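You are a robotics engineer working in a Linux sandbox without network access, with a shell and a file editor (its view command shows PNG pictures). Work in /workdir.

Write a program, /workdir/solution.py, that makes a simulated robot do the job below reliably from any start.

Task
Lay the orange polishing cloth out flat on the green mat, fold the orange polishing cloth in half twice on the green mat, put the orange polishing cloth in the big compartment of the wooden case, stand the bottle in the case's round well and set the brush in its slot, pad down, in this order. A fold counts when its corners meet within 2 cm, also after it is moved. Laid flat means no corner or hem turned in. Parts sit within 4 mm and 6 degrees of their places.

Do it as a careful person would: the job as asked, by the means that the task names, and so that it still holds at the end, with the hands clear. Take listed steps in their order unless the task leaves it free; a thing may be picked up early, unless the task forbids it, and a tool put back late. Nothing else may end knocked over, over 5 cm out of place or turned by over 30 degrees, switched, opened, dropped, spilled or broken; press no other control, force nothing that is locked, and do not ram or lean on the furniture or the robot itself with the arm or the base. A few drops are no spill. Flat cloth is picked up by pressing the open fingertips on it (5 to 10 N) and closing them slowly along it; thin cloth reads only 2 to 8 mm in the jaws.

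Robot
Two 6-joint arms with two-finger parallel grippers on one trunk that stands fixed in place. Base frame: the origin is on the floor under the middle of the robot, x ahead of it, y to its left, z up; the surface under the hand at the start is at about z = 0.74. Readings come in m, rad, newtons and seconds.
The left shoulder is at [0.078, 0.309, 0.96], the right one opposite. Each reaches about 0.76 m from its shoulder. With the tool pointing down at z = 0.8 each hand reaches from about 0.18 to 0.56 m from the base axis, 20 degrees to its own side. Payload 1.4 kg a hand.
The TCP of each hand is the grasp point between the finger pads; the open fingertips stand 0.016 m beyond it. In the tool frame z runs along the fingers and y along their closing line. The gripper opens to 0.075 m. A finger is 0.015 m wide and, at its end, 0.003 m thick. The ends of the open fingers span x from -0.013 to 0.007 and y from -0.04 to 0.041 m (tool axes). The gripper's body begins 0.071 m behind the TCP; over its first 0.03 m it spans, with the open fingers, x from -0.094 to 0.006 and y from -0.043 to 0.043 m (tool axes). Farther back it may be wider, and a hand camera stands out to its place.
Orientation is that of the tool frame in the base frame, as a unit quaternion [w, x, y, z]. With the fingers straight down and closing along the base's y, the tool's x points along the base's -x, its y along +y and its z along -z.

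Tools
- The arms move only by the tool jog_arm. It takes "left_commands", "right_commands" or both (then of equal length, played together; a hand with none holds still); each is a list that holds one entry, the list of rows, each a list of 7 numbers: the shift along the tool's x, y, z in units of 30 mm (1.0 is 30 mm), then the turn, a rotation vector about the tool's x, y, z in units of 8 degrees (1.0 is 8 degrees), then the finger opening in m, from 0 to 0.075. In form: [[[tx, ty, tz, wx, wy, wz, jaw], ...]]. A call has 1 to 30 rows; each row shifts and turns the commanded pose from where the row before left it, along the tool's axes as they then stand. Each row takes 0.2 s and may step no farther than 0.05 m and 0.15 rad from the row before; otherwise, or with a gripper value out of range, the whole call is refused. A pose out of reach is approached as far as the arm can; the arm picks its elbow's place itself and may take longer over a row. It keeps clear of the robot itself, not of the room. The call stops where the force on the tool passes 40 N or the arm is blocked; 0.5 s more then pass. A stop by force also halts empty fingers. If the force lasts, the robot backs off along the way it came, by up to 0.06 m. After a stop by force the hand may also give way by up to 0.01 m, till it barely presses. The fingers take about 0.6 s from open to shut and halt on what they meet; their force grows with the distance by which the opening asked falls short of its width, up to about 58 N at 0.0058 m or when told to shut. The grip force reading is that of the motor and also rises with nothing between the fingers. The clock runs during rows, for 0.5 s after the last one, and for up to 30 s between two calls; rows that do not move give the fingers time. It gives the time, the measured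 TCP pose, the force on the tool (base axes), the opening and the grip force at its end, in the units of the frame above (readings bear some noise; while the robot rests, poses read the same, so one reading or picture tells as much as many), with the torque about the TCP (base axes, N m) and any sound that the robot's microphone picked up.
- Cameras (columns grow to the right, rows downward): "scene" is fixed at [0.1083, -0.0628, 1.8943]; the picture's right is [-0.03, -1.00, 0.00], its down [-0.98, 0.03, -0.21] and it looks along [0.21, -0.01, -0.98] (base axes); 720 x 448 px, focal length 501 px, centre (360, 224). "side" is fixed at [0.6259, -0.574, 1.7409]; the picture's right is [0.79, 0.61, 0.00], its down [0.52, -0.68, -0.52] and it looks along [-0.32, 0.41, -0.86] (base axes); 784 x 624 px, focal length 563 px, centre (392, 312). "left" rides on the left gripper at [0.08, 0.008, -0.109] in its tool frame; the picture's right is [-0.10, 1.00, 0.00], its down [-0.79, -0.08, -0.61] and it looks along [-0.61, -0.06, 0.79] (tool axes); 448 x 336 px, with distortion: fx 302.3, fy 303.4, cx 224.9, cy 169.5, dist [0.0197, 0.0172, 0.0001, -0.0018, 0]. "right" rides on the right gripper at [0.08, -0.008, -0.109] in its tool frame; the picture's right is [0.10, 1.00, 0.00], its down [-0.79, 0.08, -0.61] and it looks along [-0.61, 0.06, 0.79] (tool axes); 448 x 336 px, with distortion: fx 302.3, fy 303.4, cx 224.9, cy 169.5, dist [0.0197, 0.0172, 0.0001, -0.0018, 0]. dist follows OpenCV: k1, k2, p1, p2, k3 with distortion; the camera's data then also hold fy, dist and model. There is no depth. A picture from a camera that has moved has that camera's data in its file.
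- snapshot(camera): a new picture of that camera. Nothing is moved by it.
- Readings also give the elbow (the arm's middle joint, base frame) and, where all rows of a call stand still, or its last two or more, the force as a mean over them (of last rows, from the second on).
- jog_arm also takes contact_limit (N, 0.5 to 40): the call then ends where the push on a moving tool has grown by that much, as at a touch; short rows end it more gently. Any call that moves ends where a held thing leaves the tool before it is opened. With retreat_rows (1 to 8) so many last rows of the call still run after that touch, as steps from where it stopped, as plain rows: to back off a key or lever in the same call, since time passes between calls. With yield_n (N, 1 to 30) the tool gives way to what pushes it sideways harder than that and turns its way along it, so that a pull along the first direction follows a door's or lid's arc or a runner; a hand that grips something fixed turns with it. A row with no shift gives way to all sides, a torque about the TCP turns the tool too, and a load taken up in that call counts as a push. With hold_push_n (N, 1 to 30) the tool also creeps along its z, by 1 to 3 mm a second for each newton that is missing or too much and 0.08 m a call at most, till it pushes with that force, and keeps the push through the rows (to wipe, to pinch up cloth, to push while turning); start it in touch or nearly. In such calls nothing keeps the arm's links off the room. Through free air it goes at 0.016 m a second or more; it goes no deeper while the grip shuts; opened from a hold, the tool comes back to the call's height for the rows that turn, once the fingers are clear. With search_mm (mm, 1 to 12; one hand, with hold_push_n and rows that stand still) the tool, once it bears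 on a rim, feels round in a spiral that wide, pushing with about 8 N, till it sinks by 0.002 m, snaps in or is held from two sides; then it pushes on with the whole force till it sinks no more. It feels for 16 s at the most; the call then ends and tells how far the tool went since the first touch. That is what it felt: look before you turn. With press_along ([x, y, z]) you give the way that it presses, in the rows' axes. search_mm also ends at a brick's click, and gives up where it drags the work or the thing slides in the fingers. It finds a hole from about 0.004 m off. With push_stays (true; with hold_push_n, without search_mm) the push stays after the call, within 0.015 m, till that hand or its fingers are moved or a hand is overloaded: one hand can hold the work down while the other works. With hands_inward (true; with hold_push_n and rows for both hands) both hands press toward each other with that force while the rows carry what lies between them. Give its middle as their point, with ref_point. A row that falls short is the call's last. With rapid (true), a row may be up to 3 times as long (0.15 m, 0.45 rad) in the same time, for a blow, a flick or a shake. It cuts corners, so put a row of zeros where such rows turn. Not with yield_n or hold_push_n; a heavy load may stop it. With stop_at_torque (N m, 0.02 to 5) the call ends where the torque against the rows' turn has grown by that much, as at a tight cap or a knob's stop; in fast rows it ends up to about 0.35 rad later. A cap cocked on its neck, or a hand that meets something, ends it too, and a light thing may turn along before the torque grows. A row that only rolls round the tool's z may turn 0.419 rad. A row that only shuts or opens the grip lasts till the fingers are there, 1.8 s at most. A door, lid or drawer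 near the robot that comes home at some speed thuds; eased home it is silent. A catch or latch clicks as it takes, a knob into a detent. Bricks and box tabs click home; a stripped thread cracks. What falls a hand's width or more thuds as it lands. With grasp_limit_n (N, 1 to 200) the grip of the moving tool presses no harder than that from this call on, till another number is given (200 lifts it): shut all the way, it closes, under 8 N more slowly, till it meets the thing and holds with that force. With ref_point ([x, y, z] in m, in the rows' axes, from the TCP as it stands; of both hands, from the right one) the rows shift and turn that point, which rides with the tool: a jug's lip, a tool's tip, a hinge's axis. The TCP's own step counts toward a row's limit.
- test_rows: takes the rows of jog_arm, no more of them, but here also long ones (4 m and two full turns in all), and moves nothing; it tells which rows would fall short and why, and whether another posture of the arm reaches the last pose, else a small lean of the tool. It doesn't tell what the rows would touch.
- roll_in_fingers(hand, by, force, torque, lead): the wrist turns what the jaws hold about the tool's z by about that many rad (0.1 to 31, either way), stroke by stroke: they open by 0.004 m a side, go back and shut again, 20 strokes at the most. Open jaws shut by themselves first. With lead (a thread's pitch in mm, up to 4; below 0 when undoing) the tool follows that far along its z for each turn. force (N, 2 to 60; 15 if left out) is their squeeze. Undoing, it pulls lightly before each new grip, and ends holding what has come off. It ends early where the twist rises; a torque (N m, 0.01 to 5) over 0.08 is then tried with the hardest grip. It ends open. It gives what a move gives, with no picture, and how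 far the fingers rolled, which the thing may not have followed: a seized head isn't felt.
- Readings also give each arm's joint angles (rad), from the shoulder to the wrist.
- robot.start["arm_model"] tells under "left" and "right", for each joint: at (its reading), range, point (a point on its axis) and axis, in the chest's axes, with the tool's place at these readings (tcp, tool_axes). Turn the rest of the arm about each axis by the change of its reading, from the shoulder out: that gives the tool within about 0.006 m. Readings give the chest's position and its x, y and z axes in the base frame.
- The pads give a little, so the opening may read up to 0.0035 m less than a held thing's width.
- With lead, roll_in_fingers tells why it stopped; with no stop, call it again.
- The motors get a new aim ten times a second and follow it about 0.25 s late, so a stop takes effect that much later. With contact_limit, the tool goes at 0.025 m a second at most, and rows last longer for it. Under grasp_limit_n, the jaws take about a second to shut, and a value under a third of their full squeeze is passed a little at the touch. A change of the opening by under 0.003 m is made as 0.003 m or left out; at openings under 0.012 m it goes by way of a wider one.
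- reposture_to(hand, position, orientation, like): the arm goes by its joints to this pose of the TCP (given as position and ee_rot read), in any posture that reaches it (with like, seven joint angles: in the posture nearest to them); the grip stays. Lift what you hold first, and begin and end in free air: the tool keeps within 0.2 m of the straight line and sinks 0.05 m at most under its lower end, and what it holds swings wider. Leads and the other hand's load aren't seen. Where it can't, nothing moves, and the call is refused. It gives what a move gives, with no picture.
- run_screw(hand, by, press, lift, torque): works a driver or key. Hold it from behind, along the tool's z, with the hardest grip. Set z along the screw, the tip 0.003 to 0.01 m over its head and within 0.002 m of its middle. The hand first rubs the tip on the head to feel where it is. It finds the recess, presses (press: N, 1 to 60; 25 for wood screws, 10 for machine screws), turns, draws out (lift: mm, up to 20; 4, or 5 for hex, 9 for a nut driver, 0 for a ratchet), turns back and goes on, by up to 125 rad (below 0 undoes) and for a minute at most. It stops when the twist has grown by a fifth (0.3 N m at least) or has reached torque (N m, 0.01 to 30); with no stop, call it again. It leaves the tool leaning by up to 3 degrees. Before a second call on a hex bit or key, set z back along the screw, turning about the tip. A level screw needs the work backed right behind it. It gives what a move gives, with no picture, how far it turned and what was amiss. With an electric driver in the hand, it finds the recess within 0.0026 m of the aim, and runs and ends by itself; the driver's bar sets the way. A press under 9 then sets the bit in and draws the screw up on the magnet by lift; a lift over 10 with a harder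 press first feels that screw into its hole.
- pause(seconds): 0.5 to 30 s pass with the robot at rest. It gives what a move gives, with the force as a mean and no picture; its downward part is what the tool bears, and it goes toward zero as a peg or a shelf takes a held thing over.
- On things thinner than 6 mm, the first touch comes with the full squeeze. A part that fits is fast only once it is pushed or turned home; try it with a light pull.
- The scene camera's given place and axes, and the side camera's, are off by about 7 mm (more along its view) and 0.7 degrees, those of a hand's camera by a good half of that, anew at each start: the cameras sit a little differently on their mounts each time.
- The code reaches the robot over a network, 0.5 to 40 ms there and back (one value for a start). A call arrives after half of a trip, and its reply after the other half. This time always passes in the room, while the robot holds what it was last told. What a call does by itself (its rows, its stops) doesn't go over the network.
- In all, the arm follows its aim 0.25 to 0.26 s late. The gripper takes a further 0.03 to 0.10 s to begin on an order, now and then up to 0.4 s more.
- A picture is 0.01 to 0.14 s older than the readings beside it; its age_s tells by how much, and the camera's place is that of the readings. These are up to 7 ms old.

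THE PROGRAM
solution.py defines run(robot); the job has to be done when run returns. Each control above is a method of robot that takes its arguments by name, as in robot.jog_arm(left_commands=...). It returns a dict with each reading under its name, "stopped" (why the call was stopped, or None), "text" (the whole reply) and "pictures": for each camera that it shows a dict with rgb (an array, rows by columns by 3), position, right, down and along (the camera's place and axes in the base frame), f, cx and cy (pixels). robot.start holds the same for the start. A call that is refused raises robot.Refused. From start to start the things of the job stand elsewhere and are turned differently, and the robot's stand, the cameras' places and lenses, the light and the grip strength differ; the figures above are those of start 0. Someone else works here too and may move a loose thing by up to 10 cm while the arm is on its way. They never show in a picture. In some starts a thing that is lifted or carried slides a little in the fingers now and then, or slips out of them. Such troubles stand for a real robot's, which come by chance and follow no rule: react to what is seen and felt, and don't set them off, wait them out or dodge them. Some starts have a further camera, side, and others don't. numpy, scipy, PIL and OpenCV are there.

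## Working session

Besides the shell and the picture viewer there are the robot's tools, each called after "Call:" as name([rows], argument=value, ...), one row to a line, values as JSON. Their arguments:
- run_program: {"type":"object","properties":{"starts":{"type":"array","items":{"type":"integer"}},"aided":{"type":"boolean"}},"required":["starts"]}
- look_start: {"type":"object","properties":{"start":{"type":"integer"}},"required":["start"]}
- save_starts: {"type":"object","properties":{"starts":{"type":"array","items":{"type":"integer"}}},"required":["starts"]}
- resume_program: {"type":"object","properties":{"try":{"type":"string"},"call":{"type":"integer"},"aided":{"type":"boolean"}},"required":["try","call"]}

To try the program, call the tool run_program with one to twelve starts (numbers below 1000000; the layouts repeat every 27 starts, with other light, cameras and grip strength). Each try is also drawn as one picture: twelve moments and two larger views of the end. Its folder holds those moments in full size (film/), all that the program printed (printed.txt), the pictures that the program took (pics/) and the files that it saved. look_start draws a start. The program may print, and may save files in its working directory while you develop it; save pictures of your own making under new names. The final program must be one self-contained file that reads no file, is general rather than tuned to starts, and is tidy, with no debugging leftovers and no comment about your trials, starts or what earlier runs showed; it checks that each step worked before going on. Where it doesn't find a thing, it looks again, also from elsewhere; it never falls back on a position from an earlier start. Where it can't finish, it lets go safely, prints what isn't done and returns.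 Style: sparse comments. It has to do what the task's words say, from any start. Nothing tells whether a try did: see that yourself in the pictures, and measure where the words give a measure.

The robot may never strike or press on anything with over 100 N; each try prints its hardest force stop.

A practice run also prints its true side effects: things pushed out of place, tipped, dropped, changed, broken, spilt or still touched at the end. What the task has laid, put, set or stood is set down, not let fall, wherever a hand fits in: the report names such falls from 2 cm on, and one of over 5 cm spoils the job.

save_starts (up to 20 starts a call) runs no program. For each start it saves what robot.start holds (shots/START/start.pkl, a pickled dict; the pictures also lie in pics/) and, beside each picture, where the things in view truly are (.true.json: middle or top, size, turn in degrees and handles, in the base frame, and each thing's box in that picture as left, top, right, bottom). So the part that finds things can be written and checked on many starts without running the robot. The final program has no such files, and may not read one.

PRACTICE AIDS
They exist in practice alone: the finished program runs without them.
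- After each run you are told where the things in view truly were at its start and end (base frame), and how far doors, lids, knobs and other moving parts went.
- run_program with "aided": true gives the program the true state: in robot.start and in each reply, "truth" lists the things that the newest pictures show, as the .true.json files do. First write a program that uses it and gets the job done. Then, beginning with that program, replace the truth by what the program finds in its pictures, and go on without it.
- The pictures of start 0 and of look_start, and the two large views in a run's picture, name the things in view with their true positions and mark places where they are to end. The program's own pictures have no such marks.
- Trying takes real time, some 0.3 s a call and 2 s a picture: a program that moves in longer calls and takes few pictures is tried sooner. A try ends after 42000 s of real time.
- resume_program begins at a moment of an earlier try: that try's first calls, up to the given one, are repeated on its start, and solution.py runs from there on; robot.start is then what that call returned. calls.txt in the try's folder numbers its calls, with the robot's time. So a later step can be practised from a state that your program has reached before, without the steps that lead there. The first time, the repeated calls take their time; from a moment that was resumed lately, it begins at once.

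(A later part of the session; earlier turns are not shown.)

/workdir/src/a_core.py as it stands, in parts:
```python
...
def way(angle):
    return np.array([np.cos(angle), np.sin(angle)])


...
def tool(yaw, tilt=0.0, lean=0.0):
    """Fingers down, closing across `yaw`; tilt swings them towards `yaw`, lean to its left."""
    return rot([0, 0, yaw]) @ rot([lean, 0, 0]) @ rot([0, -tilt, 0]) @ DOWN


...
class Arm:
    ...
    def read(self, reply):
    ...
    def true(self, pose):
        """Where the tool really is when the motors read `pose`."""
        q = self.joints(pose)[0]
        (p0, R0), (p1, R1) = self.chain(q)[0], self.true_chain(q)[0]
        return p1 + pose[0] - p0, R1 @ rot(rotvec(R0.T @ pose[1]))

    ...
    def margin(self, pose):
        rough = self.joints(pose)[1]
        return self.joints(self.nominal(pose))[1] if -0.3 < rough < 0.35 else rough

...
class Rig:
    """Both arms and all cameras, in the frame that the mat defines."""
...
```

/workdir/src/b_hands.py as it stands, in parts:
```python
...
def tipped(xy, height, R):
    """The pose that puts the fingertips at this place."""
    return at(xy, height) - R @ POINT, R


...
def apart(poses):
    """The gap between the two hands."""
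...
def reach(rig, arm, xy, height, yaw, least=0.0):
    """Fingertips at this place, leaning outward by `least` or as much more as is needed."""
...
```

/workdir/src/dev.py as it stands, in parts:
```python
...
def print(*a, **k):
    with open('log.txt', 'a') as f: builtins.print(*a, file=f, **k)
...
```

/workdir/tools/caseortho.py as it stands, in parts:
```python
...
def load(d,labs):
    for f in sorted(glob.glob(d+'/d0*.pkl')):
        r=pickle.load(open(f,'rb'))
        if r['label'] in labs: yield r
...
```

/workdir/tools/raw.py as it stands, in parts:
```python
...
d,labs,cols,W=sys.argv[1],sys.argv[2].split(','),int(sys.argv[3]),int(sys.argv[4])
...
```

```bash
cd /workdir; cat src/f_things.py src/g_stow.py
```

```text
# ---------------------------------------------------------------- seeing the case, the bottle and the brush

TRAY, FLOOR, FRAME, RIM = 0.005, 0.010, 0.0205, 0.031
WELL, SLOT, BAY = np.array([0.0555, -0.0855]), np.array([-0.0275, -0.0855]), np.array([0.0, 0.03])
TRAY_CENTRE, TRAY_HALF = np.array([0.0, 0.042]), np.array([0.0975, 0.1675])


def circle(radius, z, centre=(0, 0), count=24):
    a = np.linspace(0, 2 * np.pi, count + 1)
    return np.c_[centre[0] + radius * np.cos(a), centre[1] + radius * np.sin(a), np.full(len(a), z)]


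def frame(half, z, centre=(0, 0)):
    signs = np.array([(1, 1), (-1, 1), (-1, -1), (1, -1), (1, 1)])
    return np.c_[signs * half + centre, np.full(5, z)]


def segments(line):
    return np.stack([line[:-1], line[1:]], 1)


def turned_to(edges, eye, side):
    """The edges of a level ring whose inner (1) or outer (-1) side faces the eye."""
    return edges[side * cross(edges[:, 1] - edges[:, 0], eye - edges[:, 0]) > 0]


def silhouette(points, eye):
    hull = ConvexHull(points)
    front = hull.equations @ np.r_[eye, 1] > 0
    face, corner = np.nonzero(front[:, None] & ~front[hull.neighbors])
    return points[np.stack([hull.simplices[face, corner - 1], hull.simplices[face, corner - 2]], 1)]


class Thing:
    """A rigid thing of known shape, whose pose is found by laying its edges on those in pictures."""
    spacing = 0.003

    def __init__(self, p, R=np.eye(3)):
        self.p, self.R = np.array(p, float), R
        self.score = self.faintest = self.cover = self.sunk = 0.0

    def point(self, xy):
        return (self.p + self.R[:, :2] @ xy)[:2]

    def local(self, xy):
        return (np.asarray(xy)[:2] - self.p[:2]) @ self.R[:2, :2]

    def contrast(self, step):
        return np.linalg.norm(step, axis=2)

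    def probes(self, view, pixels):
        eye = (view.pos - self.p) @ self.R
        ends = self.edges(eye)
        run = np.r_[0, np.cumsum(np.linalg.norm(ends[:, 1] - ends[:, 0], axis=1))]
        marks = np.arange(self.spacing / 2, run[-1], self.spacing)
        i = np.searchsorted(run, marks) - 1
        along = unit(ends[i, 1] - ends[i, 0])
        P = ends[i, 0] + along * (marks - run[i])[:, None]
        across = unit(np.cross(along, P - eye)) * np.linalg.norm(P - eye, axis=1, keepdims=True) * pixels / view.K[0, 0]
        weight = np.linalg.norm(np.cross(along, unit(P - eye)), axis=1) * (P[:, 2] >= self.sunk)
        return np.vstack([P + across, P - across]), weight / weight.sum()

    def fit(self, view, shift, turn=0.0, rise=0.0, tilt=0.0):
        """Searches round the present pose, drawing ever closer round the best of many trials."""
        random = np.random.default_rng(0)
        doubt, moved = np.array([shift, shift, rise, tilt, tilt, turn]), np.zeros(6)
        spread = np.diag(doubt)
        for pixels in (2.0,) * 4 + (1.4,) * 3 + (1.0,) * 4:
            trials = np.vstack([np.zeros(6), random.normal(size=(400, 6)) @ spread])
            p, R = self.p + trials[:, :3], Rotation.from_rotvec(trials[:, 3:]).as_matrix() @ self.R
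            probes, weight = self.probes(view, pixels)
            seen = view.sample(view.tones(pixels), p[:, None] + probes @ R.transpose(0, 2, 1), np.nan)
            step = self.contrast(seen[:, :len(weight)] - seen[:, len(weight):])
            step = step / (step + 0.25)
            self.cover = np.isfinite(step[0]) @ weight
            cost = 0.004 * (self.cover + 0.01) * (((moved + trials) / (doubt + 1e-9)) ** 2).sum(1)
            best = np.argsort(cost - np.nan_to_num(step, nan=0.3) @ weight)[:16]
            self.p, self.R, moved = p[best[0]], R[best[0]], moved + trials[best[0]]
            spread = np.linalg.qr(np.vstack([(trials[best] - trials[best[0]]) / 5, 0.3 * spread]))[1]
        shown = np.isfinite(step[best[0]]) & (weight > 0)
        self.score = self.faintest = 0.0
        if weight[shown].sum() > 0.05:
            self.score = np.average(step[best[0], shown], weights=weight[shown])
            self.faintest = np.percentile(np.nan_to_num(step[best[0], weight > 0], nan=0.3), 15)
        return self

    def colour(self, view, points):
        """The median colour, as against the table's, at these points."""
        return np.median(view.sample(chroma(view.rgb) - view.wood, (self.p + points @ self.R.T)[None])[0], 0)


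class Case(Thing):
    spacing = 0.004

    def contrast(self, step):
        return np.maximum(step @ [-0.6, -0.3, -0.7], 0)

    def edges(self, eye):
        bay, floor = (segments(frame((0.083, 0.083), z, BAY)) for z in (RIM, FLOOR))
        top, foot = (segments(frame((0.091, 0.121), z)) for z in (RIM, TRAY))
        small = frame((0.083, 0.0275), RIM, (0, WELL[1])), frame((0.049, 0.016), FRAME, SLOT), circle(0.0177, RIM, WELL)
        return np.vstack([bay, turned_to(floor, eye, 1), turned_to(top, eye, 1), turned_to(foot, eye, -1),
                          *map(segments, small)])


class Bottle(Thing):
    name, handle, gap, mouth = "bottle", 0.058, OPEN, RIM
    toe, lean, play = np.array([-0.017, 0, 0]), np.array([0, -0.2, 0]), np.array([0.0032, 0, 0])
    body = np.vstack([circle(r, z) for r, z in ((0.0145, 0), (0.01675, 0.002), (0.01675, 0.0667), (0.0095, 0.0775))])
    cap = np.vstack([circle(0.01025, 0.0775), circle(0.01025, 0.0985)])
    bulk = np.vstack([body, cap])

    def edges(self, eye):
        rings = np.vstack([segments(circle(0.017, z)) for z in (0.0156, 0.0512, 0.059)])
        in_sight = (rings[:, 0, :2] * (eye - rings[:, 0])[:, :2]).sum(1) > 0
        return np.vstack([silhouette(self.body, eye), silhouette(self.cap, eye), rings[in_sight]])

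    def shows(self, view):
        band = circle(0.017, 0.055)
        band = band[(band[:, :2] * unit((view.pos - self.p) @ self.R)[:2]).sum(1).argsort()[-7:]]
        print('      band', self.colour(view, band), '%.2f %.2f' % (self.score, self.faintest))  # DEV
        return self.score > 0.47 and self.colour(view, band)[1] < -0.7


class Brush(Thing):
    name, handle, gap, mouth = "brush", 0.029, 0.05, FRAME
    toe, lean, play = np.array([-0.048, -0.015, 0]), np.array([0.2, -0.2, 0]), np.array([0.006, 0.0035, 0])
    bulk = np.vstack([frame(half, z) for half, z in (
        ((0.048, 0.015), 0), ((0.0465, 0.015), 0.026), ((0.0465, 0.0124), 0.029), ((0.044, 0.01), 0.0302))])

    def edges(self, eye):
        return np.vstack([silhouette(self.bulk, eye), turned_to(segments(frame((0.0475, 0.0143), 0.006)), eye, -1)])

    def shows(self, view):
        red, yellow, light = self.colour(view, np.linspace((-0.04, 0, 0.03), (0.04, 0, 0.03), 9))
        print('      back %.2f %.2f %.2f  %.2f %.2f' % (red, yellow, light, self.score, self.faintest))  # DEV
        return self.score > 0.5 and self.faintest > 0.25 and abs(red - 0.3 * yellow) < 0.12 and yellow > -0.2


def patches(grid, mask, size, rim, count):
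    """The likeliest places and yaws of a rectangle that is filled by the mask and stands apart from the rest of it."""
    kernel = Grid((0, 0), int((norm(size) / 2 + rim) / grid.step + 1) * grid.step, grid.step)
    yaws, scores = np.arange(-np.pi / 2, np.pi / 2, np.pi / 36), []
    for yaw in yaws:
        over = (np.abs(kernel.xy @ rot([0, 0, yaw])[:2, :2]) - np.array(size) / 2).max(-1)
        inner, outer = over < 0, (over > 0) & (over < rim)
        scores.append(cv2.filter2D(mask.astype(np.float32), -1, inner / inner.sum() - outer / outer.sum()))
    best = np.max(scores, 0)
    peaks = np.argwhere((best == ndi.maximum_filter(best, 9)) & (best > 0))
    peaks = sorted(map(tuple, peaks), key=lambda c: -best[c])[:count]
    return [(grid.xy[c], yaws[np.argmax([s[c] for s in scores])], best[c]) for c in peaks]


def plan_view(rig, view, height):
    grid = Grid(rig.mat.point(0, 0.25), 0.52, 0.004)
    return grid, np.moveaxis(view.sample(chroma(view.rgb) - view.wood, grid.points(height), np.nan), -1, 0)


def support(rig, xy):
    """The height at which a thing stands at this place."""
    local = rig.case.local(xy)
    if norm(local - WELL) < 0.006 or (np.abs(local - SLOT) < 0.006).all() or (np.abs(local - BAY) < 0.075).all():
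        return FLOOR
    return TRAY if (np.abs(local - TRAY_CENTRE) < TRAY_HALF).all() else 0.0


def find_case(rig, views):
    found = []
    for view in views:
        grid, (red, yellow, light) = plan_view(rig, view, FRAME)
        felt = (light < -0.55) & (red > -0.4) | (red > 0.15)
        found += [Case(at(xy), rot([0, 0, yaw + flip])).fit(view, 0.005, 0.03) for flip in (0, np.pi)
                  for xy, yaw, fill in patches(grid, felt, (0.182, 0.242), 0.016, 2) if fill > 0.35]
    return max((c for c in found if c.cover > 0.7 and c.score > 0.36), key=lambda c: c.score, default=None)


def find_brush(rig, view):
    grid, (red, yellow, light) = plan_view(rig, view, 0.03)
    even = ndi.morphological_gradient(np.nan_to_num(light), 2) < 0.15
    wood = (np.abs(red - 0.3 * yellow) < 0.1) & (yellow > -0.15) & (light > -0.6)
    return [Brush(at(xy, support(rig, xy)), rot([0, 0, yaw])).fit(view, 0.004, 0.06)
            for xy, yaw, fill in patches(grid, wood * (0.6 + 0.4 * even), (0.094, 0.028), 0.012, 6) if fill > 0.1]


def find_bottle(rig, view):
    grid, (red, yellow, light) = plan_view(rig, view, 0.062)
    blue = np.nan_to_num(np.clip(np.minimum(-red, -yellow) / 0.15 - 1.5, 0, 1.5) * (light > -0.8))
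    return [Bottle(at(xy, support(rig, xy))).fit(view, 0.007)
            for xy, _, fill in patches(grid, blue, (0.025, 0.025), 0.012, 4) if fill > 0.15]


# ---------------------------------------------------------------- stowing the bottle and the brush

def inspect(rig, arm, point, height=0.15):
    """A picture from the hand, taken as steeply over the point as the arm can."""
    for tilt in np.arange(-0.1, 1.0, 0.05):
        R = tool(arm.bearing(point), tilt)
        sight, p = R @ unit([-0.42, 0, 1]), point - R @ arm.lens
        pose = p + sight * (TABLE + height - (p + R @ POINT)[2]) / sight[2], R
        if arm.margin(pose) > 0.1 and clear(rig, pose):
            break
    rig.swing({arm: pose})
    return rig.look(arm)


def vantages(rig):
    """Ever new sets of pictures: from the fixed cameras, then from the hand at several places."""
    for spot in (None, None, (0, 0.3), (0, 0.5), (0.15, 0.55), (0.15, 0.3), None):
        if spot is None:
            rig.park()
            yield rig.overview() + [rig.look(rig.left)]
        else:
            yield [inspect(rig, rig.left, at(rig.mat.point(*spot)), 0.22)]


def locate_case(rig):
    for views in vantages(rig):
        rig.case = find_case(rig, views)
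        if rig.case:
            rig.obstacles = [(rig.case.point(TRAY_CENTRE), np.abs(rig.case.R[:2, :2]) @ TRAY_HALF, 0.035)]
            return views
    raise Failed("the case is not to be seen")


def locate(rig, kind):
    """The thing as the hand's camera shows it from close by."""
    find = find_bottle if kind is Bottle else find_brush
    for views in chain([locate_case(rig)], vantages(rig)):
        found = sorted((t for view in views for t in find(rig, view)), key=lambda t: -t.score - t.faintest)
        for thing in found[:2]:
            tell(rig, 'coarse', thing)  # DEV
            view = inspect(rig, rig.left, thing.p + thing.R[:, 2] * 0.03)
            thing.fit(view, 0.006, 0.06)
            tell(rig, 'close', thing, view)  # DEV
            if thing.shows(view) or thing.fit(view, 0.005, 0.1, 0.005, 0.12).shows(view):
                return thing
    raise Failed("the %s is not to be seen" % kind.name)


def settle(rig, arm, pose, within, **options):
    """Goes to the pose and makes up for what the soft joints leave."""
    if not rig.move({arm: pose}, rest=1, **options):
        return False
    for _ in range(4):
        (p, R), miss = arm.aim, pose[0] - arm.pose[0]
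        if norm(miss * [1, 1, 0.4]) < within or norm(miss) > 0.008:
            break
        rig.move({arm: (p + 0.8 * miss, R)}, rest=1)
    print('     settle', _, np.round((pose[0] - arm.pose[0]) * 1000, 1))  # DEV
    return norm(pose[0] - arm.pose[0]) < 0.005


def holding(thing, hold):
    """The tool's pose for this pose of the thing; `hold` is the tool's pose in the thing's frame."""
    return thing.p + thing.R @ hold[0], thing.R @ hold[1]


def hold_of(thing, pose):
    return thing.R.T @ (pose[0] - thing.p), thing.R.T @ pose[1]


def held(kind, hold, pose):
    R = pose[1] @ hold[1].T
    return kind(pose[0] - R @ hold[0], R)


def raised(pose, height):
    return pose[0] + UP * height, pose[1]


def upright(rig, kind, xy, height):
    yaw = rig.left.bearing(xy) if kind is Bottle else wrap(heading(rig.case.R[:, 0]), np.pi)
    return kind(at(xy, height), rot([0, 0, yaw]))


def berth(rig, kind, height=FLOOR):
    return upright(rig, kind, rig.case.point(WELL if kind is Bottle else SLOT), height)


def route(rig, thing, detour):
    """Poses on the way to the berth; the detour leads low round the case instead of over the cloth."""
    kind, (x, y) = type(thing), rig.case.local(thing.p)
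    if detour and kind is Bottle and (y > 0.135 or x > 0.11):
        stops = [(x, y, 0.022), (0.128, min(y, 0.25), 0.022), (0.128, WELL[1], 0.022), (0.128, WELL[1], 0.046)]
        stops = [upright(rig, kind, rig.case.point(stop[:2]), stop[2]) for stop in stops]
        return stops + [berth(rig, kind, 0.046)]
    return [kind(at(thing.p, 0.06), thing.R), berth(rig, kind, 0.06), berth(rig, kind, 0.046)]


def plan_grasp(rig, thing):
    """A hold, and a route, that the arm can keep from end to end."""
    arm, kind = rig.left, type(thing)
    ahead = way(arm.bearing(thing.p))
    if kind is Bottle:
        side = unit(np.cross(thing.R[:, 2], np.r_[ahead, 0]))
        thing.R = np.c_[np.cross(side, thing.R[:, 2]), side, thing.R[:, 2]]
    elif thing.R[:2, 0] @ ahead < 0:
        thing.R = thing.R @ rot([0, 0, np.pi])
    for detour, most in ((True, 0.75), (False, 1.0)):
        stops = route(rig, thing, detour)
        for tilt in np.arange(0.3, most, 0.05):
            hold = UP * kind.handle, tool(0, tilt)
            if min(arm.margin(holding(t, hold)) for t in [thing, berth(rig, kind), *stops]) > 0.13:
                print('   tilt', tilt, detour)  # DEV
                return hold, detour
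    raise Failed("the %s is out of reach" % kind.name)


def pick(rig, thing, hold):
    """Grips the thing, making sure on the way that it is still there; returns the hold as it came out."""
    arm = rig.left
    for back, go in ((0.075, rig.swing), (0.03, rig.move)):
        p, R = holding(thing, hold)
        go({arm: (p - R[:, 2] * back, R)}, jaw=thing.gap, rest=1)
        view = rig.look(arm)
        thing.fit(view, 0.004, 0.03 * isinstance(thing, Brush))
        tell(rig, 'near', thing, view)  # DEV
        if not thing.shows(view):
            return None
    if not settle(rig, arm, holding(thing, hold), 0.0015, speed=0.06):
        return None
    rig.grip([arm], 0, 2, grasp_limit_n=25)
    print('   width', arm.width, arm.grip)  # DEV
    view = rig.look(arm)
    thing.fit(view, 0.002, 0.02 * isinstance(thing, Brush))
    tell(rig, 'gripped', thing, view)  # DEV
    if not (0.026 < arm.width < 0.036 and thing.shows(view)):
        return None
    arm.holding = 0.02
    return hold_of(thing, arm.pose)


def review(rig, kind, hold):
    """Looks at the held thing over its berth: corrects the case's pose and returns the hold as it now is."""
    view = rig.look(rig.left)
    tell(rig, 'expected', held(kind, hold, view.tool))  # DEV
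    near, far = (held(kind, hold, view.tool).fit(view, 0.001 * k, 0.01 * (kind is Brush), 0.004 * k, 0.03 * k)
                 for k in (1, 3))
    thing = far if far.score > near.score + 0.08 else near
    tell(rig, 'carried', thing, view)  # DEV
    view.hide(thing.p + thing.bulk @ thing.R.T)
    rig.case.fit(view, 0.003, 0.005)
    tell(rig, 'case', rig.case)  # DEV
    return hold_of(thing, view.tool) if thing.shows(view) and rig.case.score > 0.3 else None


def leaning(goal, shift, height, roll, pitch):
    """The thing over its berth, its toe dipped and shifted towards the nearest walls."""
    R = goal.R @ rot(goal.lean * [0, pitch, 0]) @ rot(goal.lean * [roll, 0, 0])
    toe = goal.p + goal.R @ (goal.toe - goal.play * shift) + UP * (goal.mouth - FLOOR + height)
    return type(goal)(toe - R @ goal.toe, R)


def insert(rig, kind, hold):
    """Dips one edge of the held thing into its berth, sets it against the wall, rights it and lets it down."""
    arm, goal, depth = rig.left, berth(rig, kind), kind.mouth - FLOOR
    above, entered = (-1, 0.003, 1, 1, 0), (0, -0.01, 0, 0, 1.2)
    settle(rig, arm, holding(leaning(goal, *above[:4]), hold), 0.001, speed=0.08)
    slack = (arm.aim[0] - arm.pose[0]) * [1, 1, 0]

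    def follow(*path):
        steps = []
        for *stage, push in np.vstack([np.linspace(a, b, 4)[1:] for a, b in zip(path, path[1:])]):
            p, R = holding(leaning(goal, *stage), hold)
            steps.append((arm.pressing((p + slack * stage[3], R), push, -hold[0] @ hold[1]), 0))
        rig.send({arm: steps + steps[-1:]})
        print('      path', np.round(1000 * (held(kind, hold, arm.pose).p - goal.p), 1), arm.force)  # DEV
        return held(kind, hold, arm.pose).p[2] - goal.p[2]

    return (follow(above, (-1, -0.005, 1, 1, 1.2), (0.75, -0.006, 1, 1, 1.2), (0.65, -0.007, 0, 1, 1.2),
                   (0.5, -0.009, 0, 0.3, 1.2), entered) < depth - 0.004
            and follow(entered, (-0.35, -depth - 0.004, 0, 0, 1.5)) < 0.004)


def withdraw(rig, kind):
    arm = rig.left
    arm.holding = 0.0
    rig.grip([arm], 0.041, 2, grasp_limit_n=200)
    rig.move({arm: raised(arm.pose, 0.03)}, speed=0.08)
    here = tip(arm)
    rig.move({arm: reach(rig, arm, here[:2], 0.13, facing(arm.aim[1]), np.arccos(-arm.aim[1][2, 2]))}, jaw=kind.gap)


def is_stowed(rig, kind):
    view = inspect(rig, rig.left, berth(rig, kind, 0.04).p)
    thing = berth(rig, kind)
    thing.sunk = kind.mouth - FLOOR
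    shown = thing.fit(view, 0.004, 0.03 * (kind is Brush)).shows(view)
    tell(rig, 'end', thing, view)  # DEV
    view.hide(thing.p + thing.bulk @ thing.R.T)
    rig.case.fit(view, 0.004, 0.01)
    tell(rig, 'case', rig.case)  # DEV
    goal = berth(rig, kind)
    print('      off', np.round(1000 * (thing.p - goal.p), 1))  # DEV
    return shown and norm(thing.p - goal.p) < 0.0035 and (kind is Bottle or norm(thing.R[:, 0] - goal.R[:, 0]) < 0.07)


def stow(rig, kind):
    arm = rig.left
    for _ in range(8):
        thing = locate(rig, kind)
        if norm(thing.p - berth(rig, kind).p) < 0.008 and is_stowed(rig, kind):
            return
        hold, detour = plan_grasp(rig, thing)
        try:
            hold = pick(rig, thing, hold)
            if hold:
                stops = route(rig, thing, detour)
                rig.move({arm: [holding(stop, hold) for stop in stops]}, speed=0.13, rest=1)
                say(rig, 'over')  # DEV
                for _ in range(3):
                    seen = review(rig, kind, hold)
                    if seen and insert(rig, kind, seen):
                        break
                    rig.move({arm: holding(berth(rig, kind, 0.046), seen or hold)}, speed=0.08, rest=1)
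                else:
                    back = [holding(stop, seen or hold) for stop in stops[::-1] + [thing]]
                    rig.move({arm: back}, speed=0.13, rest=1)
        except Slipped:
            print('SLIPPED')  # DEV
            hold = None
        withdraw(rig, kind)
        if hold and is_stowed(rig, kind):
            say(rig, 'stowed')  # DEV
            return
    raise Failed("the %s would not go into its place" % kind.name)
```

```bash
cd /workdir; grep -H -E "FLAT|pinched1|hang1|ONCE" runs/0[34][0-9]_*/log.txt runs/050*/log.txt | cut -c1-190 | tail -50; python3 -c "
import json;d=json.load(open('shots/0/pics/000_scene.true.json'));print([x for x in (d if isinstance(d,list) else d['things']) if 'cloth' in x['name']])"; cat /tmp/g1.py; cat tools/raw.py tools/cl.py
```

```text
runs/035_start8/log.txt:[144 232s] FLAT open 0.99 top 7 [[-131,159,3],[122,157,1],[120,-95,1],[-133,-92,1]] w [0, 0]
runs/036_start8/log.txt:[144 233s] FLAT open 0.99 top 7 [[-131,159,3],[122,157,1],[120,-95,1],[-133,-92,1]] w [0, 0]
runs/036_start8/log.txt:[151 251s] pinched1 open 0.85 top 28 [[-111,162,2],[105,150,1],[91,-103,1],[-115,-94,1]] w [19, 19]
runs/036_start8/log.txt:[154 254s] hang1 open 0.12 top 142 [[61,166,14],[65,159,18],[48,-83,22],[40,-87,15]] w [19, 19]
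runs/036_start8/log.txt:[163 271s] ONCE open 0.51 top 12 [[37,162,1],[38,157,3],[31,-96,1],[35,-94,1]] w [295, 304]
runs/038_start0/log.txt:[97 152s] FLAT open 0.96 top 12 [[-136,162,6],[-134,-84,1],[118,-85,12],[112,159,4]] w [0, 0]
runs/038_start0/log.txt:[104 178s] pinched1 open 0.83 top 27 [[-116,168,5],[-116,-85,1],[97,-85,12],[74,160,4]] w [19, 19]
runs/038_start0/log.txt:[107 182s] hang1 open 0.13 top 144 [[57,165,17],[52,-89,13],[61,-85,15],[67,153,38]] w [19, 19]
runs/038_start0/log.txt:[116 196s] ONCE open 0.51 top 16 [[40,160,1],[35,-93,1],[37,-90,11],[20,156,6]] w [296, 296]
runs/038_start1/log.txt:[190 319s] FLAT open 0.98 top 10 [[-133,159,1],[120,153,1],[122,-97,6],[-128,-96,1]] w [0, 0]
runs/038_start1/log.txt:[197 331s] pinched1 open 0.78 top 22 [[-110,159,1],[85,149,1],[81,-106,5],[-109,-96,1]] w [20, 20]
runs/038_start1/log.txt:[200 335s] hang1 open 0.16 top 142 [[41,162,1],[69,151,28],[66,-103,44],[62,-91,19]] w [20, 20]
runs/038_start1/log.txt:[209 351s] ONCE open 0.49 top 26 [[31,171,1],[24,156,2],[21,-94,9],[35,-79,12]] w [296, 296]
runs/038_start11/log.txt:[135 221s] FLAT open 0.98 top 8 [[119,-96,8],[123,158,1],[-133,160,1],[-132,-88,1]] w [0, 0]
runs/038_start14/log.txt:[158 244s] FLAT open 1.00 top 11 [[112,166,11],[119,-80,1],[-132,-93,1],[-139,164,3]] w [252, 252]
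runs/038_start14/log.txt:[165 261s] pinched1 open 0.86 top 27 [[89,170,10],[99,-79,1],[-115,-93,1],[-125,164,1]] w [19, 19]
runs/038_start14/log.txt:[168 265s] hang1 open 0.17 top 138 [[90,161,23],[75,-88,14],[61,-94,7],[50,161,13]] w [19, 19]
runs/038_start14/log.txt:[177 281s] ONCE open 0.49 top 13 [[38,160,13],[40,-88,1],[39,-93,1],[40,163,1]] w [296, 296]
runs/038_start17/log.txt:[113 193s] FLAT open 1.00 top 9 [[122,164,7],[-130,160,9],[-131,-89,1],[120,-88,4]] w [0, 0]
runs/038_start17/log.txt:[120 209s] pinched1 open 0.86 top 28 [[102,164,8],[-111,162,9],[-112,-91,1],[103,-86,4]] w [18, 18]
runs/038_start17/log.txt:[123 212s] hang1 open 0.11 top 141 [[77,164,19],[48,162,18],[58,-89,8],[72,-86,15]] w [18, 18]
runs/038_start17/log.txt:[132 230s] ONCE open 0.52 top 13 [[45,158,13],[41,161,1],[41,-94,1],[40,-91,5]] w [297, 297]
runs/038_start2/log.txt:[330 607s] FLAT open 0.95 top 15 [[-128,-123,1],[117,-123,1],[114,131,15],[-132,129,1]] w [0, 0]
runs/038_start2/log.txt:[337 618s] pinched1 open 0.83 top 25 [[-114,-124,1],[98,-121,1],[91,132,15],[-116,129,1]] w [19, 19]
runs/038_start2/log.txt:[340 621s] hang1 open 0.14 top 142 [[66,-128,19],[78,-124,24],[79,127,18],[58,123,5]] w [19, 19]
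runs/038_start2/log.txt:[349 638s] ONCE open 0.49 top 19 [[31,-124,6],[38,-118,1],[30,134,19],[37,129,2]] w [298, 295]
runs/038_start9/log.txt:[207 348s] FLAT open 0.99 top 14 [[112,-93,12],[121,153,1],[-132,166,7],[-136,-89,2]] w [0, 0]
runs/038_start9/log.txt:[214 370s] pinched1 open 0.81 top 27 [[92,-96,11],[99,154,1],[-98,173,7],[-121,-79,1]] w [17, 20]
runs/038_start9/log.txt:[217 373s] hang1 open 0.12 top 140 [[76,-85,17],[74,162,32],[57,168,14],[57,-87,14]] w [17, 20]
runs/038_start9/log.txt:[226 389s] ONCE open 0.49 top 32 [[38,-85,14],[27,164,2],[39,164,1],[35,-90,1]] w [304, 299]
runs/044_start8/log.txt:[151 242s] FLAT open 0.99 top 7 [[-131,159,3],[122,157,1],[120,-95,1],[-133,-92,1]] w [0, 0]
runs/044_start8/log.txt:[158 263s] pinched1 open 0.84 top 29 [[-112,162,2],[103,145,1],[80,-107,1],[-116,-93,1]] w [19, 19]
runs/044_start8/log.txt:[162 267s] hang1 open 0.12 top 141 [[51,124,14],[56,109,17],[24,-132,35],[28,-128,14]] w [19, 19]
runs/044_start8/log.txt:[171 282s] ONCE open 0.53 top 11 [[29,121,1],[27,107,3],[9,-142,1],[24,-134,3]] w [304, 304]
runs/049_start8/log.txt:[176 265s] ONCE open 0.38 top 26 [[-12,139,18],[26,159,1],[30,-93,1],[-15,-86,5]] w [347, 347]
runs/050_start8/log.txt:[181 276s] ONCE open 0.51 top 16 [[17,94,16],[2,110,4],[-30,-138,7],[-28,-135,7]] w [397, 397]
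[{'name': 'orange polishing cloth', 'centre': [0.447, -0.444, 0.756], 'corners': [[0.484, -0.562, 0.755], [0.53, -0.51, 0.741], [0.454, -0.349, 0.745], [0.411, -0.342, 0.741]], 'top_z': 0.791, 'own_corners': [[0.411, -0.342, 0.741], [0.452, -0.416, 0.741], [0.53, -0.51, 0.741], [0.487, -0.414, 0.741]], 'lies_open': 0.26, 'box': [469, 155, 559, 209]}]
import sys,pickle,numpy as np
src=''.join(open(f'/workdir/src/{p}.py').read() for p in ('a_core','b_hands'))
exec(src)
start=pickle.load(open('/workdir/shots/0/start.pkl','rb'))
class RB: pass
rb=RB(); rb.start=start
rig=Rig(rb); L,R=rig.arms
for mx,my in ((0.425,-0.055),(0.525,-0.155),(0.575,-0.055),(0.475,0.045),(0.425,-0.155)):
    rig.obstacles=[(np.array([mx-0.04,my+0.365]),np.array([0.0975,0.1675]),0.035)]
    x0=np.clip(0.35,mx-0.135,mx); y=my+0.08
    a=np.array([x0+0.016,y-0.016]); b=np.array([x0+0.115,y-0.012])
    print('mat',mx,my)
    for ry in (45,65,90,110):
        row=[]
        for rt in (0.1,0.3,0.45,0.6):
            pr=tipped(b,0,tool(np.radians(ry),rt)); best=None
            if R.joints(pr)[1]<0.05: row.append('   --      '); continue
            for ly in (-60,-45,-30):
                for lt in (0.3,0.45,0.55,0.65):
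                    pl=tipped(a,0,tool(np.radians(ly),lt))
                    if L.joints(pl)[1]>0.05 and clear(rig,pl):
                        s=apart({L:pl,R:pr})
                        if best is None or s>best[0]: best=(s,ly,lt)
            row.append('%3d %d %.2f'%(best[0]*1000,best[1],best[2]) if best else '  none  ')
        print('  ry',ry,' | '.join(row))
import sys,glob,pickle,os,numpy as np,cv2
# raw.py run labels(comma) cols W [first last] : hand pictures, cropped round the fingers
d,labs,cols,W=sys.argv[1],sys.argv[2].split(','),int(sys.argv[3]),int(sys.argv[4])
ims=[]
for f in sorted(glob.glob(d+'/d0*.pkl')+glob.glob(d+'/d1*.pkl')):
    r=pickle.load(open(f,'rb'))
    if r['label'] in labs:
        im=r['views'][0]['rgb']
        if os.environ.get('CROP','1')=='1' and im.shape[0]==336: im=im[40:250,105:345]
        if im.shape[0]>336:
            import sys; sys.path.insert(0,'/workdir/tools')
            from drawshape import mkview
            u=mkview(r['views'][0]).project(np.array(r['truth']['orange polishing cloth']['centre'])[None])[0].astype(int)
            im=np.pad(im,((100,100),(100,100),(0,0)))[u[1]+100-70:u[1]+100+70,u[0]+100-80:u[0]+100+80] if os.environ.get('CROP','1')=='1' else np.pad(im,((100,100),(100,100),(0,0)))[u[1]+100-75:u[1]+100+75,u[0]:u[0]+200]
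        im=cv2.resize(im,(W,int(W*im.shape[0]/im.shape[1])),interpolation=cv2.INTER_CUBIC)[...,::-1].copy()
        cv2.putText(im,'%s %d'%(r['label'],r['n']),(3,12),0,0.4,(255,255,255),1)
        ims.append(im)
if len(sys.argv)>5: ims=ims[int(sys.argv[5]):int(sys.argv[6])]
while len(ims)%cols: ims.append(np.zeros_like(ims[0]))
cv2.imwrite('/workdir/view/t.png',np.vstack([np.hstack(ims[i:i+cols]) for i in range(0,len(ims),cols)]))
import sys,glob,pickle,os,numpy as np,cv2
sys.path.insert(0,'/workdir/tools')
from drawshape import mkview, Mat, at
# cl.py labels W run.. : for each kept set, all views cropped round the cloth (one row each)
labs,W=sys.argv[1].split(','),int(sys.argv[2]);ims=[];H=float(os.environ.get('H',0.12));cols=int(os.environ.get('C',4))
VS=[int(x) for x in os.environ.get('V','0,2').split(',')]
for d in sys.argv[3:]:
    for f in sorted(glob.glob(d+'/d[0-9]*.pkl')):
        r=pickle.load(open(f,'rb'))
        if r['label'].split()[0] not in labs: continue
        t=r['truth']['orange polishing cloth'];c=np.array(t.get('centre',t.get('middle')))
        for i in VS:
            v=mkview(r['views'][min(i,len(r['views'])-1)])
            u=v.project(c[None])[0];h=H*v.K[0,0]/np.linalg.norm(c-v.pos)
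            M=np.array([[W/2/h,0,W/2-u[0]*W/2/h],[0,W/2/h,W/2-u[1]*W/2/h]])
            im=cv2.warpAffine(v.rgb,M,(W,W),flags=cv2.INTER_CUBIC)[...,::-1].copy()
            if os.environ.get('D'):
                for p in v.project(r['own']): cv2.circle(im,tuple(int(x) for x in M@[*p,1]),2,(255,0,0),-1)
            cv2.putText(im,'%s %s %d'%(d.rstrip('/').split('/')[-1].replace('_start',':'),r['label'],r['n']),(3,12),0,0.42,(255,255,255),1)
            ims.append(im)
if os.environ.get('S'): a,b=os.environ['S'].split(':');ims=ims[int(a):int(b)]
cols=min(cols,len(ims))
while len(ims)%cols: ims.append(np.zeros_like(ims[0]))
cv2.imwrite('/workdir/view/t.png',np.vstack([np.hstack(ims[i:i+cols]) for i in range(0,len(ims),cols)]))
```

```bash
cd /workdir; cat runs/050_start8/log.txt | cut -c1-200; ls runs/050_start8 | head -50 | tr '\n' ' '; CROP=0 python3 tools/raw.py runs/050_start8 f 6 260
```

```text
  nip left miss [3, 252] yaw -0.79 tilt 0.20
    w 15 apart 392
  nip right miss [6, 234] yaw 0.78 tilt 0.20
    w 15 apart 75
    apart 80 [[-1.0, 0.0, -1.0], [-1.0, 0.0, -1.0]] goal [[-76, 104], [-76, -144]]
[161 263s] hang open 0.16 top 270 [[-79,87,269],[-66,112,60],[-75,-130,37],[-101,-132,253]] w [15, 15]
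    apart 61 [[-4.0, 2.0, -1.0], [-4.0, -2.0, -1.0]] goal [[-76, 104], [-76, -144]]
[165 266s] far open 0.58 top 106 [[100,83,105],[1,110,3],[-27,-138,10],[77,-131,89]] w [15, 15]
    apart 69 [[2.0, -2.0, -1.0], [3.0, 2.0, -2.0]] goal [[1, 110], [-27, -138]]
[169 268s] near open 0.53 top 53 [[48,90,52],[2,111,3],[-25,-137,10],[-3,-127,40]] w [15, 15]
    apart 72 [[1.0, -1.0, 0.0], [2.0, -0.0, 0.0]] goal [[2, 111], [-25, -137]]
[173 269s] down open 0.49 top 27 [[21,92,26],[2,110,3],[-29,-136,11],[-29,-125,13]] w [15, 15]
    apart 74 [[-2.0, 1.0, -0.0], [-1.0, -0.0, -1.0]] goal [[2, 111], [-25, -137]]
[178 273s] free open 0.51 top 16 [[17,94,16],[2,110,4],[-30,-138,7],[-28,-135,7]] w [397, 397]
[181 276s] ONCE open 0.51 top 16 [[17,94,16],[2,110,4],[-30,-138,7],[-28,-135,7]] w [397, 397]
EXC <run_path>.Failed: no tool []
calls.txt d001.pkl d002.pkl d003.pkl d004.pkl d005.pkl d006.pkl d007.pkl d008.pkl d009.pkl d010.pkl d011.pkl d012.pkl d013.pkl d014.pkl d015.pkl d016.pkl film film.png log.txt pics printed.txt solution.py state.pkl 
```

View /workdir/view/t.png

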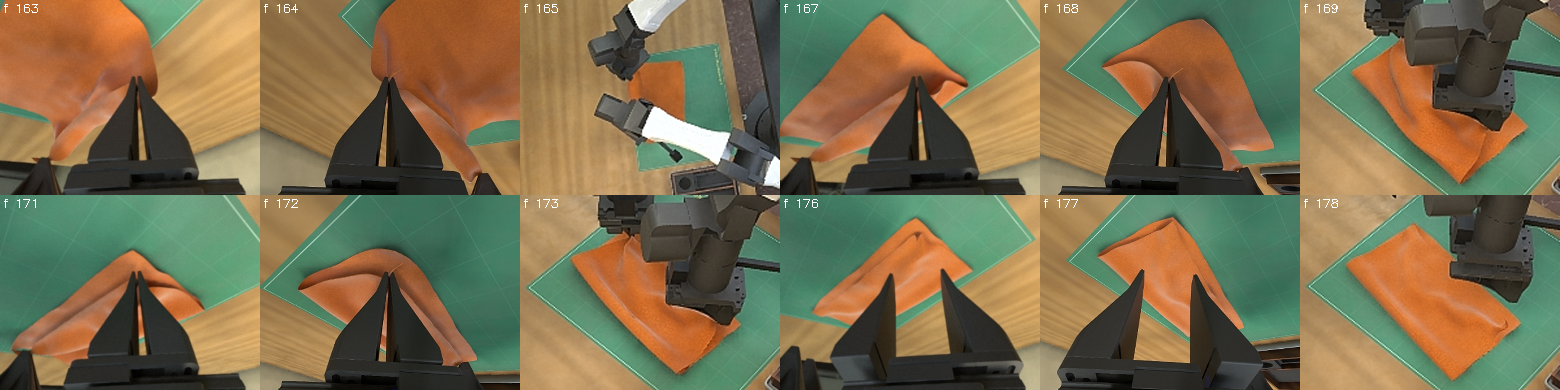

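```bash
cd /workdir; cat > /tmp/g2.py <<'E'
import sys,pickle,numpy as np,json,glob
src=''.join(open(f'/workdir/src/{p}.py').read() for p in ('a_core','b_hands'))
exec(src)
start=pickle.load(open('/workdir/shots/0/start.pkl','rb'))
class RB: pass
rb=RB(); rb.start=start
rig=Rig(rb); L,R=rig.arms
print('max dist by roll(rows) x tilt(cols) 0 .15 .3 .45 .6 .66')
for roll in (0,20,40,60,80,100):
    row=[]
    for t in (0,.15,.3,.45,.6,.66):
        ok=[d for d in np.arange(0.15,0.8,0.005) if R.margin(tipped(R.base+d*way(0.3),0,tool(0.3+np.radians(roll),t)))>0.04]
        row.append('%.2f-%.3f'%(ok[0],ok[-1]) if ok else '--')
    print(roll,row)
mats=set()
for i in range(27):
    d=json.load(open(f'shots/{i}/pics/000_scene.true.json'));d=d if isinstance(d,list) else d['things']
    m=[x for x in d if x['name']=='green mat'][0]; print(i,m['top'][:2],end='; ')
E
python3 /tmp/g2.py; cat tools/build.py
```

```text
max dist by roll(rows) x tilt(cols) 0 .15 .3 .45 .6 .66
0 ['0.15-0.475', '0.15-0.515', '0.15-0.555', '0.18-0.590', '0.22-0.630', '0.24-0.645']
20 ['0.15-0.480', '0.15-0.515', '0.15-0.550', '0.18-0.585', '0.21-0.625', '0.23-0.635']
40 ['0.15-0.485', '0.15-0.515', '0.15-0.545', '0.16-0.575', '0.18-0.605', '0.19-0.615']
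60 ['0.15-0.500', '0.15-0.520', '0.15-0.540', '0.15-0.555', '0.15-0.575', '0.15-0.580']
80 ['0.15-0.515', '0.15-0.520', '0.15-0.530', '0.15-0.530', '0.15-0.535', '0.15-0.535']
100 ['0.15-0.530', '0.15-0.525', '0.15-0.520', '0.15-0.510', '0.29-0.495', '0.37-0.490']
0 [0.475, -0.155]; 1 [0.525, -0.155]; 2 [0.525, -0.005]; 3 [0.525, -0.155]; 4 [0.475, -0.155]; 5 [0.475, 0.045]; 6 [0.475, -0.105]; 7 [0.525, -0.155]; 8 [0.425, -0.055]; 9 [0.525, -0.105]; 10 [0.475, -0.105]; 11 [0.475, -0.105]; 12 [0.475, -0.005]; 13 [0.475, -0.105]; 14 [0.525, -0.055]; 15 [0.475, -0.055]; 16 [0.425, -0.105]; 17 [0.525, -0.055]; 18 [0.525, -0.105]; 19 [0.475, -0.155]; 20 [0.425, -0.005]; 21 [0.575, -0.055]; 22 [0.525, -0.055]; 23 [0.525, -0.105]; 24 [0.475, -0.055]; 25 [0.475, -0.105]; 26 [0.525, -0.155]; import sys,pickle,base64,glob
# build.py part part ... [@run:n ...]
res=[];parts=[]
for a in sys.argv[1:]:
    if a[0]=='@':
        d,n=a[1:].split(':');n=int(n)
        res.append((n,pickle.load(open(f'/workdir/runs/{d}/state.pkl','rb'))[n]))
    else: parts+=('a_core b_hands c_see d_spread e_fold f_things g_stow dev'.split() if a=='ALL' else [a])
s=''.join(open(f'/workdir/src/{p}.py').read() for p in parts)
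if 'dev' in parts: s+='\nRESUME = '+(repr(base64.b64encode(pickle.dumps(res))) if res else 'None')+'\n'
compile(s,'solution.py','exec')
open('/workdir/solution.py','w').write(s)
```

```bash
cd /workdir; cat > /tmp/g3.py <<'E'
exec(open('/tmp/g2.py').read().split("print('max dist")[0])
for mx,my in ((0.425,-0.055),(0.525,-0.155),(0.575,-0.055),(0.475,0.045)):
    rig.obstacles=[(np.array([mx-0.04,my+0.365]),np.array([0.0975,0.1675]),0.035)]
    print('mat',mx,my)
    for y0 in (-0.05,0.0):
      for yaw in (15,30,45):
        row=[]
        for least in (0.45,0.6):
            for s,h in ((0,0.012),(0,0.26),(0.17,0.085)):
                x=mx-0.115+s
                P={a:reach(rig,a,np.array([x,y0+a.sign*0.05]),h,-a.sign*np.radians(yaw),least) for a in rig.arms}
                row.append('%3d t%.2f m%.2f'%(1000*apart(P),max(np.arccos(-p[1][2,2]) for p in P.values()),min(a.margin(p) for a,p in P.items())))
        print('  y',y0,'yaw',yaw,' | '.join(row))
    x=mx-0.128;y0=-0.05
    for yaw,least in ((15,0.6),(0,0.6),(0,0.8),(-15,0.8)):
        pr=reach(rig,R,np.array([x+0.008,y0-0.055]),0.015,np.radians(yaw),least)
        print('  R holds',yaw,least,[int(1000*apart({R:pr,L:tipped([x+0.016,y0+0.046],0,tool(-np.pi/4,t))})) for t in (0,0.15,0.3,0.45,0.6)])
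E
python3 /tmp/g3.py
```

```text
mat 0.425 -0.055
  y -0.05 yaw 15  40 t0.45 m0.61 |  40 t0.45 m0.41 |  20 t0.45 m0.33 |  66 t0.60 m0.44 |  66 t0.60 m0.50 |  38 t0.60 m0.44
  y -0.05 yaw 30  17 t0.45 m0.62 |  17 t0.45 m0.40 |  -3 t0.45 m0.32 |  43 t0.60 m0.45 |  43 t0.60 m0.48 |  15 t0.60 m0.43
  y -0.05 yaw 45  -3 t0.45 m0.62 |  -3 t0.45 m0.39 | -24 t0.45 m0.32 |  23 t0.60 m0.45 |  23 t0.60 m0.48 |  -5 t0.60 m0.43
  y 0.0 yaw 15  41 t0.45 m0.72 |  41 t0.45 m0.47 |  20 t0.45 m0.40 |  67 t0.60 m0.58 |  67 t0.60 m0.54 |  39 t0.60 m0.50
  y 0.0 yaw 30  18 t0.45 m0.72 |  18 t0.45 m0.46 |  -3 t0.45 m0.40 |  44 t0.60 m0.59 |  44 t0.60 m0.54 |  15 t0.60 m0.49
  y 0.0 yaw 45  -2 t0.45 m0.71 |  -2 t0.45 m0.46 | -24 t0.45 m0.40 |  24 t0.60 m0.60 |  24 t0.60 m0.53 |  -5 t0.60 m0.50
  R holds 15 0.6 [-1, 8, 17, 28, 41]
  R holds 0 0.6 [8, 19, 28, 40, 53]
  R holds 0 0.8 [31, 38, 46, 56, 67]
  R holds -15 0.8 [41, 48, 57, 67, 78]
mat 0.525 -0.155
  y -0.05 yaw 15  27 t0.45 m0.51 |  27 t0.45 m0.23 |  19 t0.57 m0.13 |  48 t0.60 m0.59 |  48 t0.60 m0.36 |  27 t0.60 m0.17
  y -0.05 yaw 30   3 t0.45 m0.50 |   3 t0.45 m0.22 |  -4 t0.57 m0.12 |  25 t0.60 m0.58 |  25 t0.60 m0.34 |   3 t0.60 m0.16
  y -0.05 yaw 45 -17 t0.45 m0.50 | -17 t0.45 m0.22 | -25 t0.57 m0.13 |   4 t0.60 m0.58 |   4 t0.60 m0.34 | -17 t0.60 m0.17
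  y 0.0 yaw 15  28 t0.45 m0.57 |  28 t0.45 m0.31 |  16 t0.49 m0.14 |  49 t0.60 m0.65 |  49 t0.60 m0.42 |  28 t0.60 m0.26
  y 0.0 yaw 30   4 t0.45 m0.57 |   4 t0.45 m0.30 |  -7 t0.49 m0.13 |  26 t0.60 m0.64 |  26 t0.60 m0.41 |   4 t0.60 m0.25
  y 0.0 yaw 45 -16 t0.45 m0.57 | -16 t0.45 m0.30 | -28 t0.49 m0.15 |   5 t0.60 m0.64 |   5 t0.60 m0.41 | -16 t0.60 m0.26
  R holds 15 0.6 [-6, 3, 10, 20, 32]
  R holds 0 0.6 [3, 13, 21, 32, 44]
  R holds 0 0.8 [20, 27, 34, 43, 54]
  R holds -15 0.8 [36, 41, 49, 58, 69]
mat 0.575 -0.055
  y -0.05 yaw 15  22 t0.45 m0.41 |  24 t0.49 m0.14 |  33 t0.77 m0.16 |  41 t0.60 m0.50 |  41 t0.60 m0.25 |  32 t0.76 m0.15
  y -0.05 yaw 30  -1 t0.45 m0.41 |   1 t0.49 m0.12 |   9 t0.77 m0.16 |  17 t0.60 m0.50 |  17 t0.60 m0.24 |   8 t0.76 m0.15
  y -0.05 yaw 45 -22 t0.45 m0.41 | -19 t0.49 m0.12 | -11 t0.77 m0.13 |  -3 t0.60 m0.50 |  -3 t0.60 m0.24 | -12 t0.76 m0.16
  y 0.0 yaw 15  22 t0.45 m0.48 |  22 t0.45 m0.19 |  32 t0.69 m0.17 |  42 t0.60 m0.56 |  42 t0.60 m0.32 |  31 t0.68 m0.16
  y 0.0 yaw 30  -1 t0.45 m0.48 |  -1 t0.45 m0.18 |   8 t0.69 m0.17 |  18 t0.60 m0.56 |  18 t0.60 m0.32 |   7 t0.68 m0.16
  y 0.0 yaw 45 -22 t0.45 m0.48 | -22 t0.45 m0.19 | -16 t0.65 m0.13 |  -2 t0.60 m0.56 |  -2 t0.60 m0.32 | -13 t0.68 m0.17
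  R holds 15 0.6 [-8, 0, 7, 17, 29]
  R holds 0 0.6 [1, 10, 18, 29, 41]
  R holds 0 0.8 [18, 25, 31, 40, 50]
  R holds -15 0.8 [33, 39, 45, 54, 65]
mat 0.475 0.045
  y -0.05 yaw 15  33 t0.45 m0.59 |  33 t0.45 m0.33 |  15 t0.45 m0.18 |  57 t0.60 m0.62 |  57 t0.60 m0.43 |  33 t0.60 m0.32
  y -0.05 yaw 30  10 t0.45 m0.58 |  10 t0.45 m0.32 |  -8 t0.45 m0.18 |  33 t0.60 m0.63 |  33 t0.60 m0.42 |   9 t0.60 m0.32
  y -0.05 yaw 45 -10 t0.45 m0.58 | -10 t0.45 m0.32 | -29 t0.45 m0.18 |  13 t0.60 m0.62 |  13 t0.60 m0.42 | -11 t0.60 m0.32
  y 0.0 yaw 15  34 t0.45 m0.65 |  34 t0.45 m0.40 |  16 t0.45 m0.27 |  58 t0.60 m0.72 |  58 t0.60 m0.49 |  33 t0.60 m0.39
  y 0.0 yaw 30  10 t0.45 m0.65 |  10 t0.45 m0.39 |  -7 t0.45 m0.27 |  34 t0.60 m0.72 |  34 t0.60 m0.48 |   9 t0.60 m0.39
  y 0.0 yaw 45  -9 t0.45 m0.65 |  -9 t0.45 m0.39 | -28 t0.45 m0.28 |  14 t0.60 m0.72 |  14 t0.60 m0.48 | -11 t0.60 m0.39
  R holds 15 0.6 [-4, 5, 13, 24, 36]
  R holds 0 0.6 [5, 16, 24, 35, 48]
  R holds 0 0.8 [23, 30, 38, 48, 59]
  R holds -15 0.8 [39, 44, 52, 62, 73]
```

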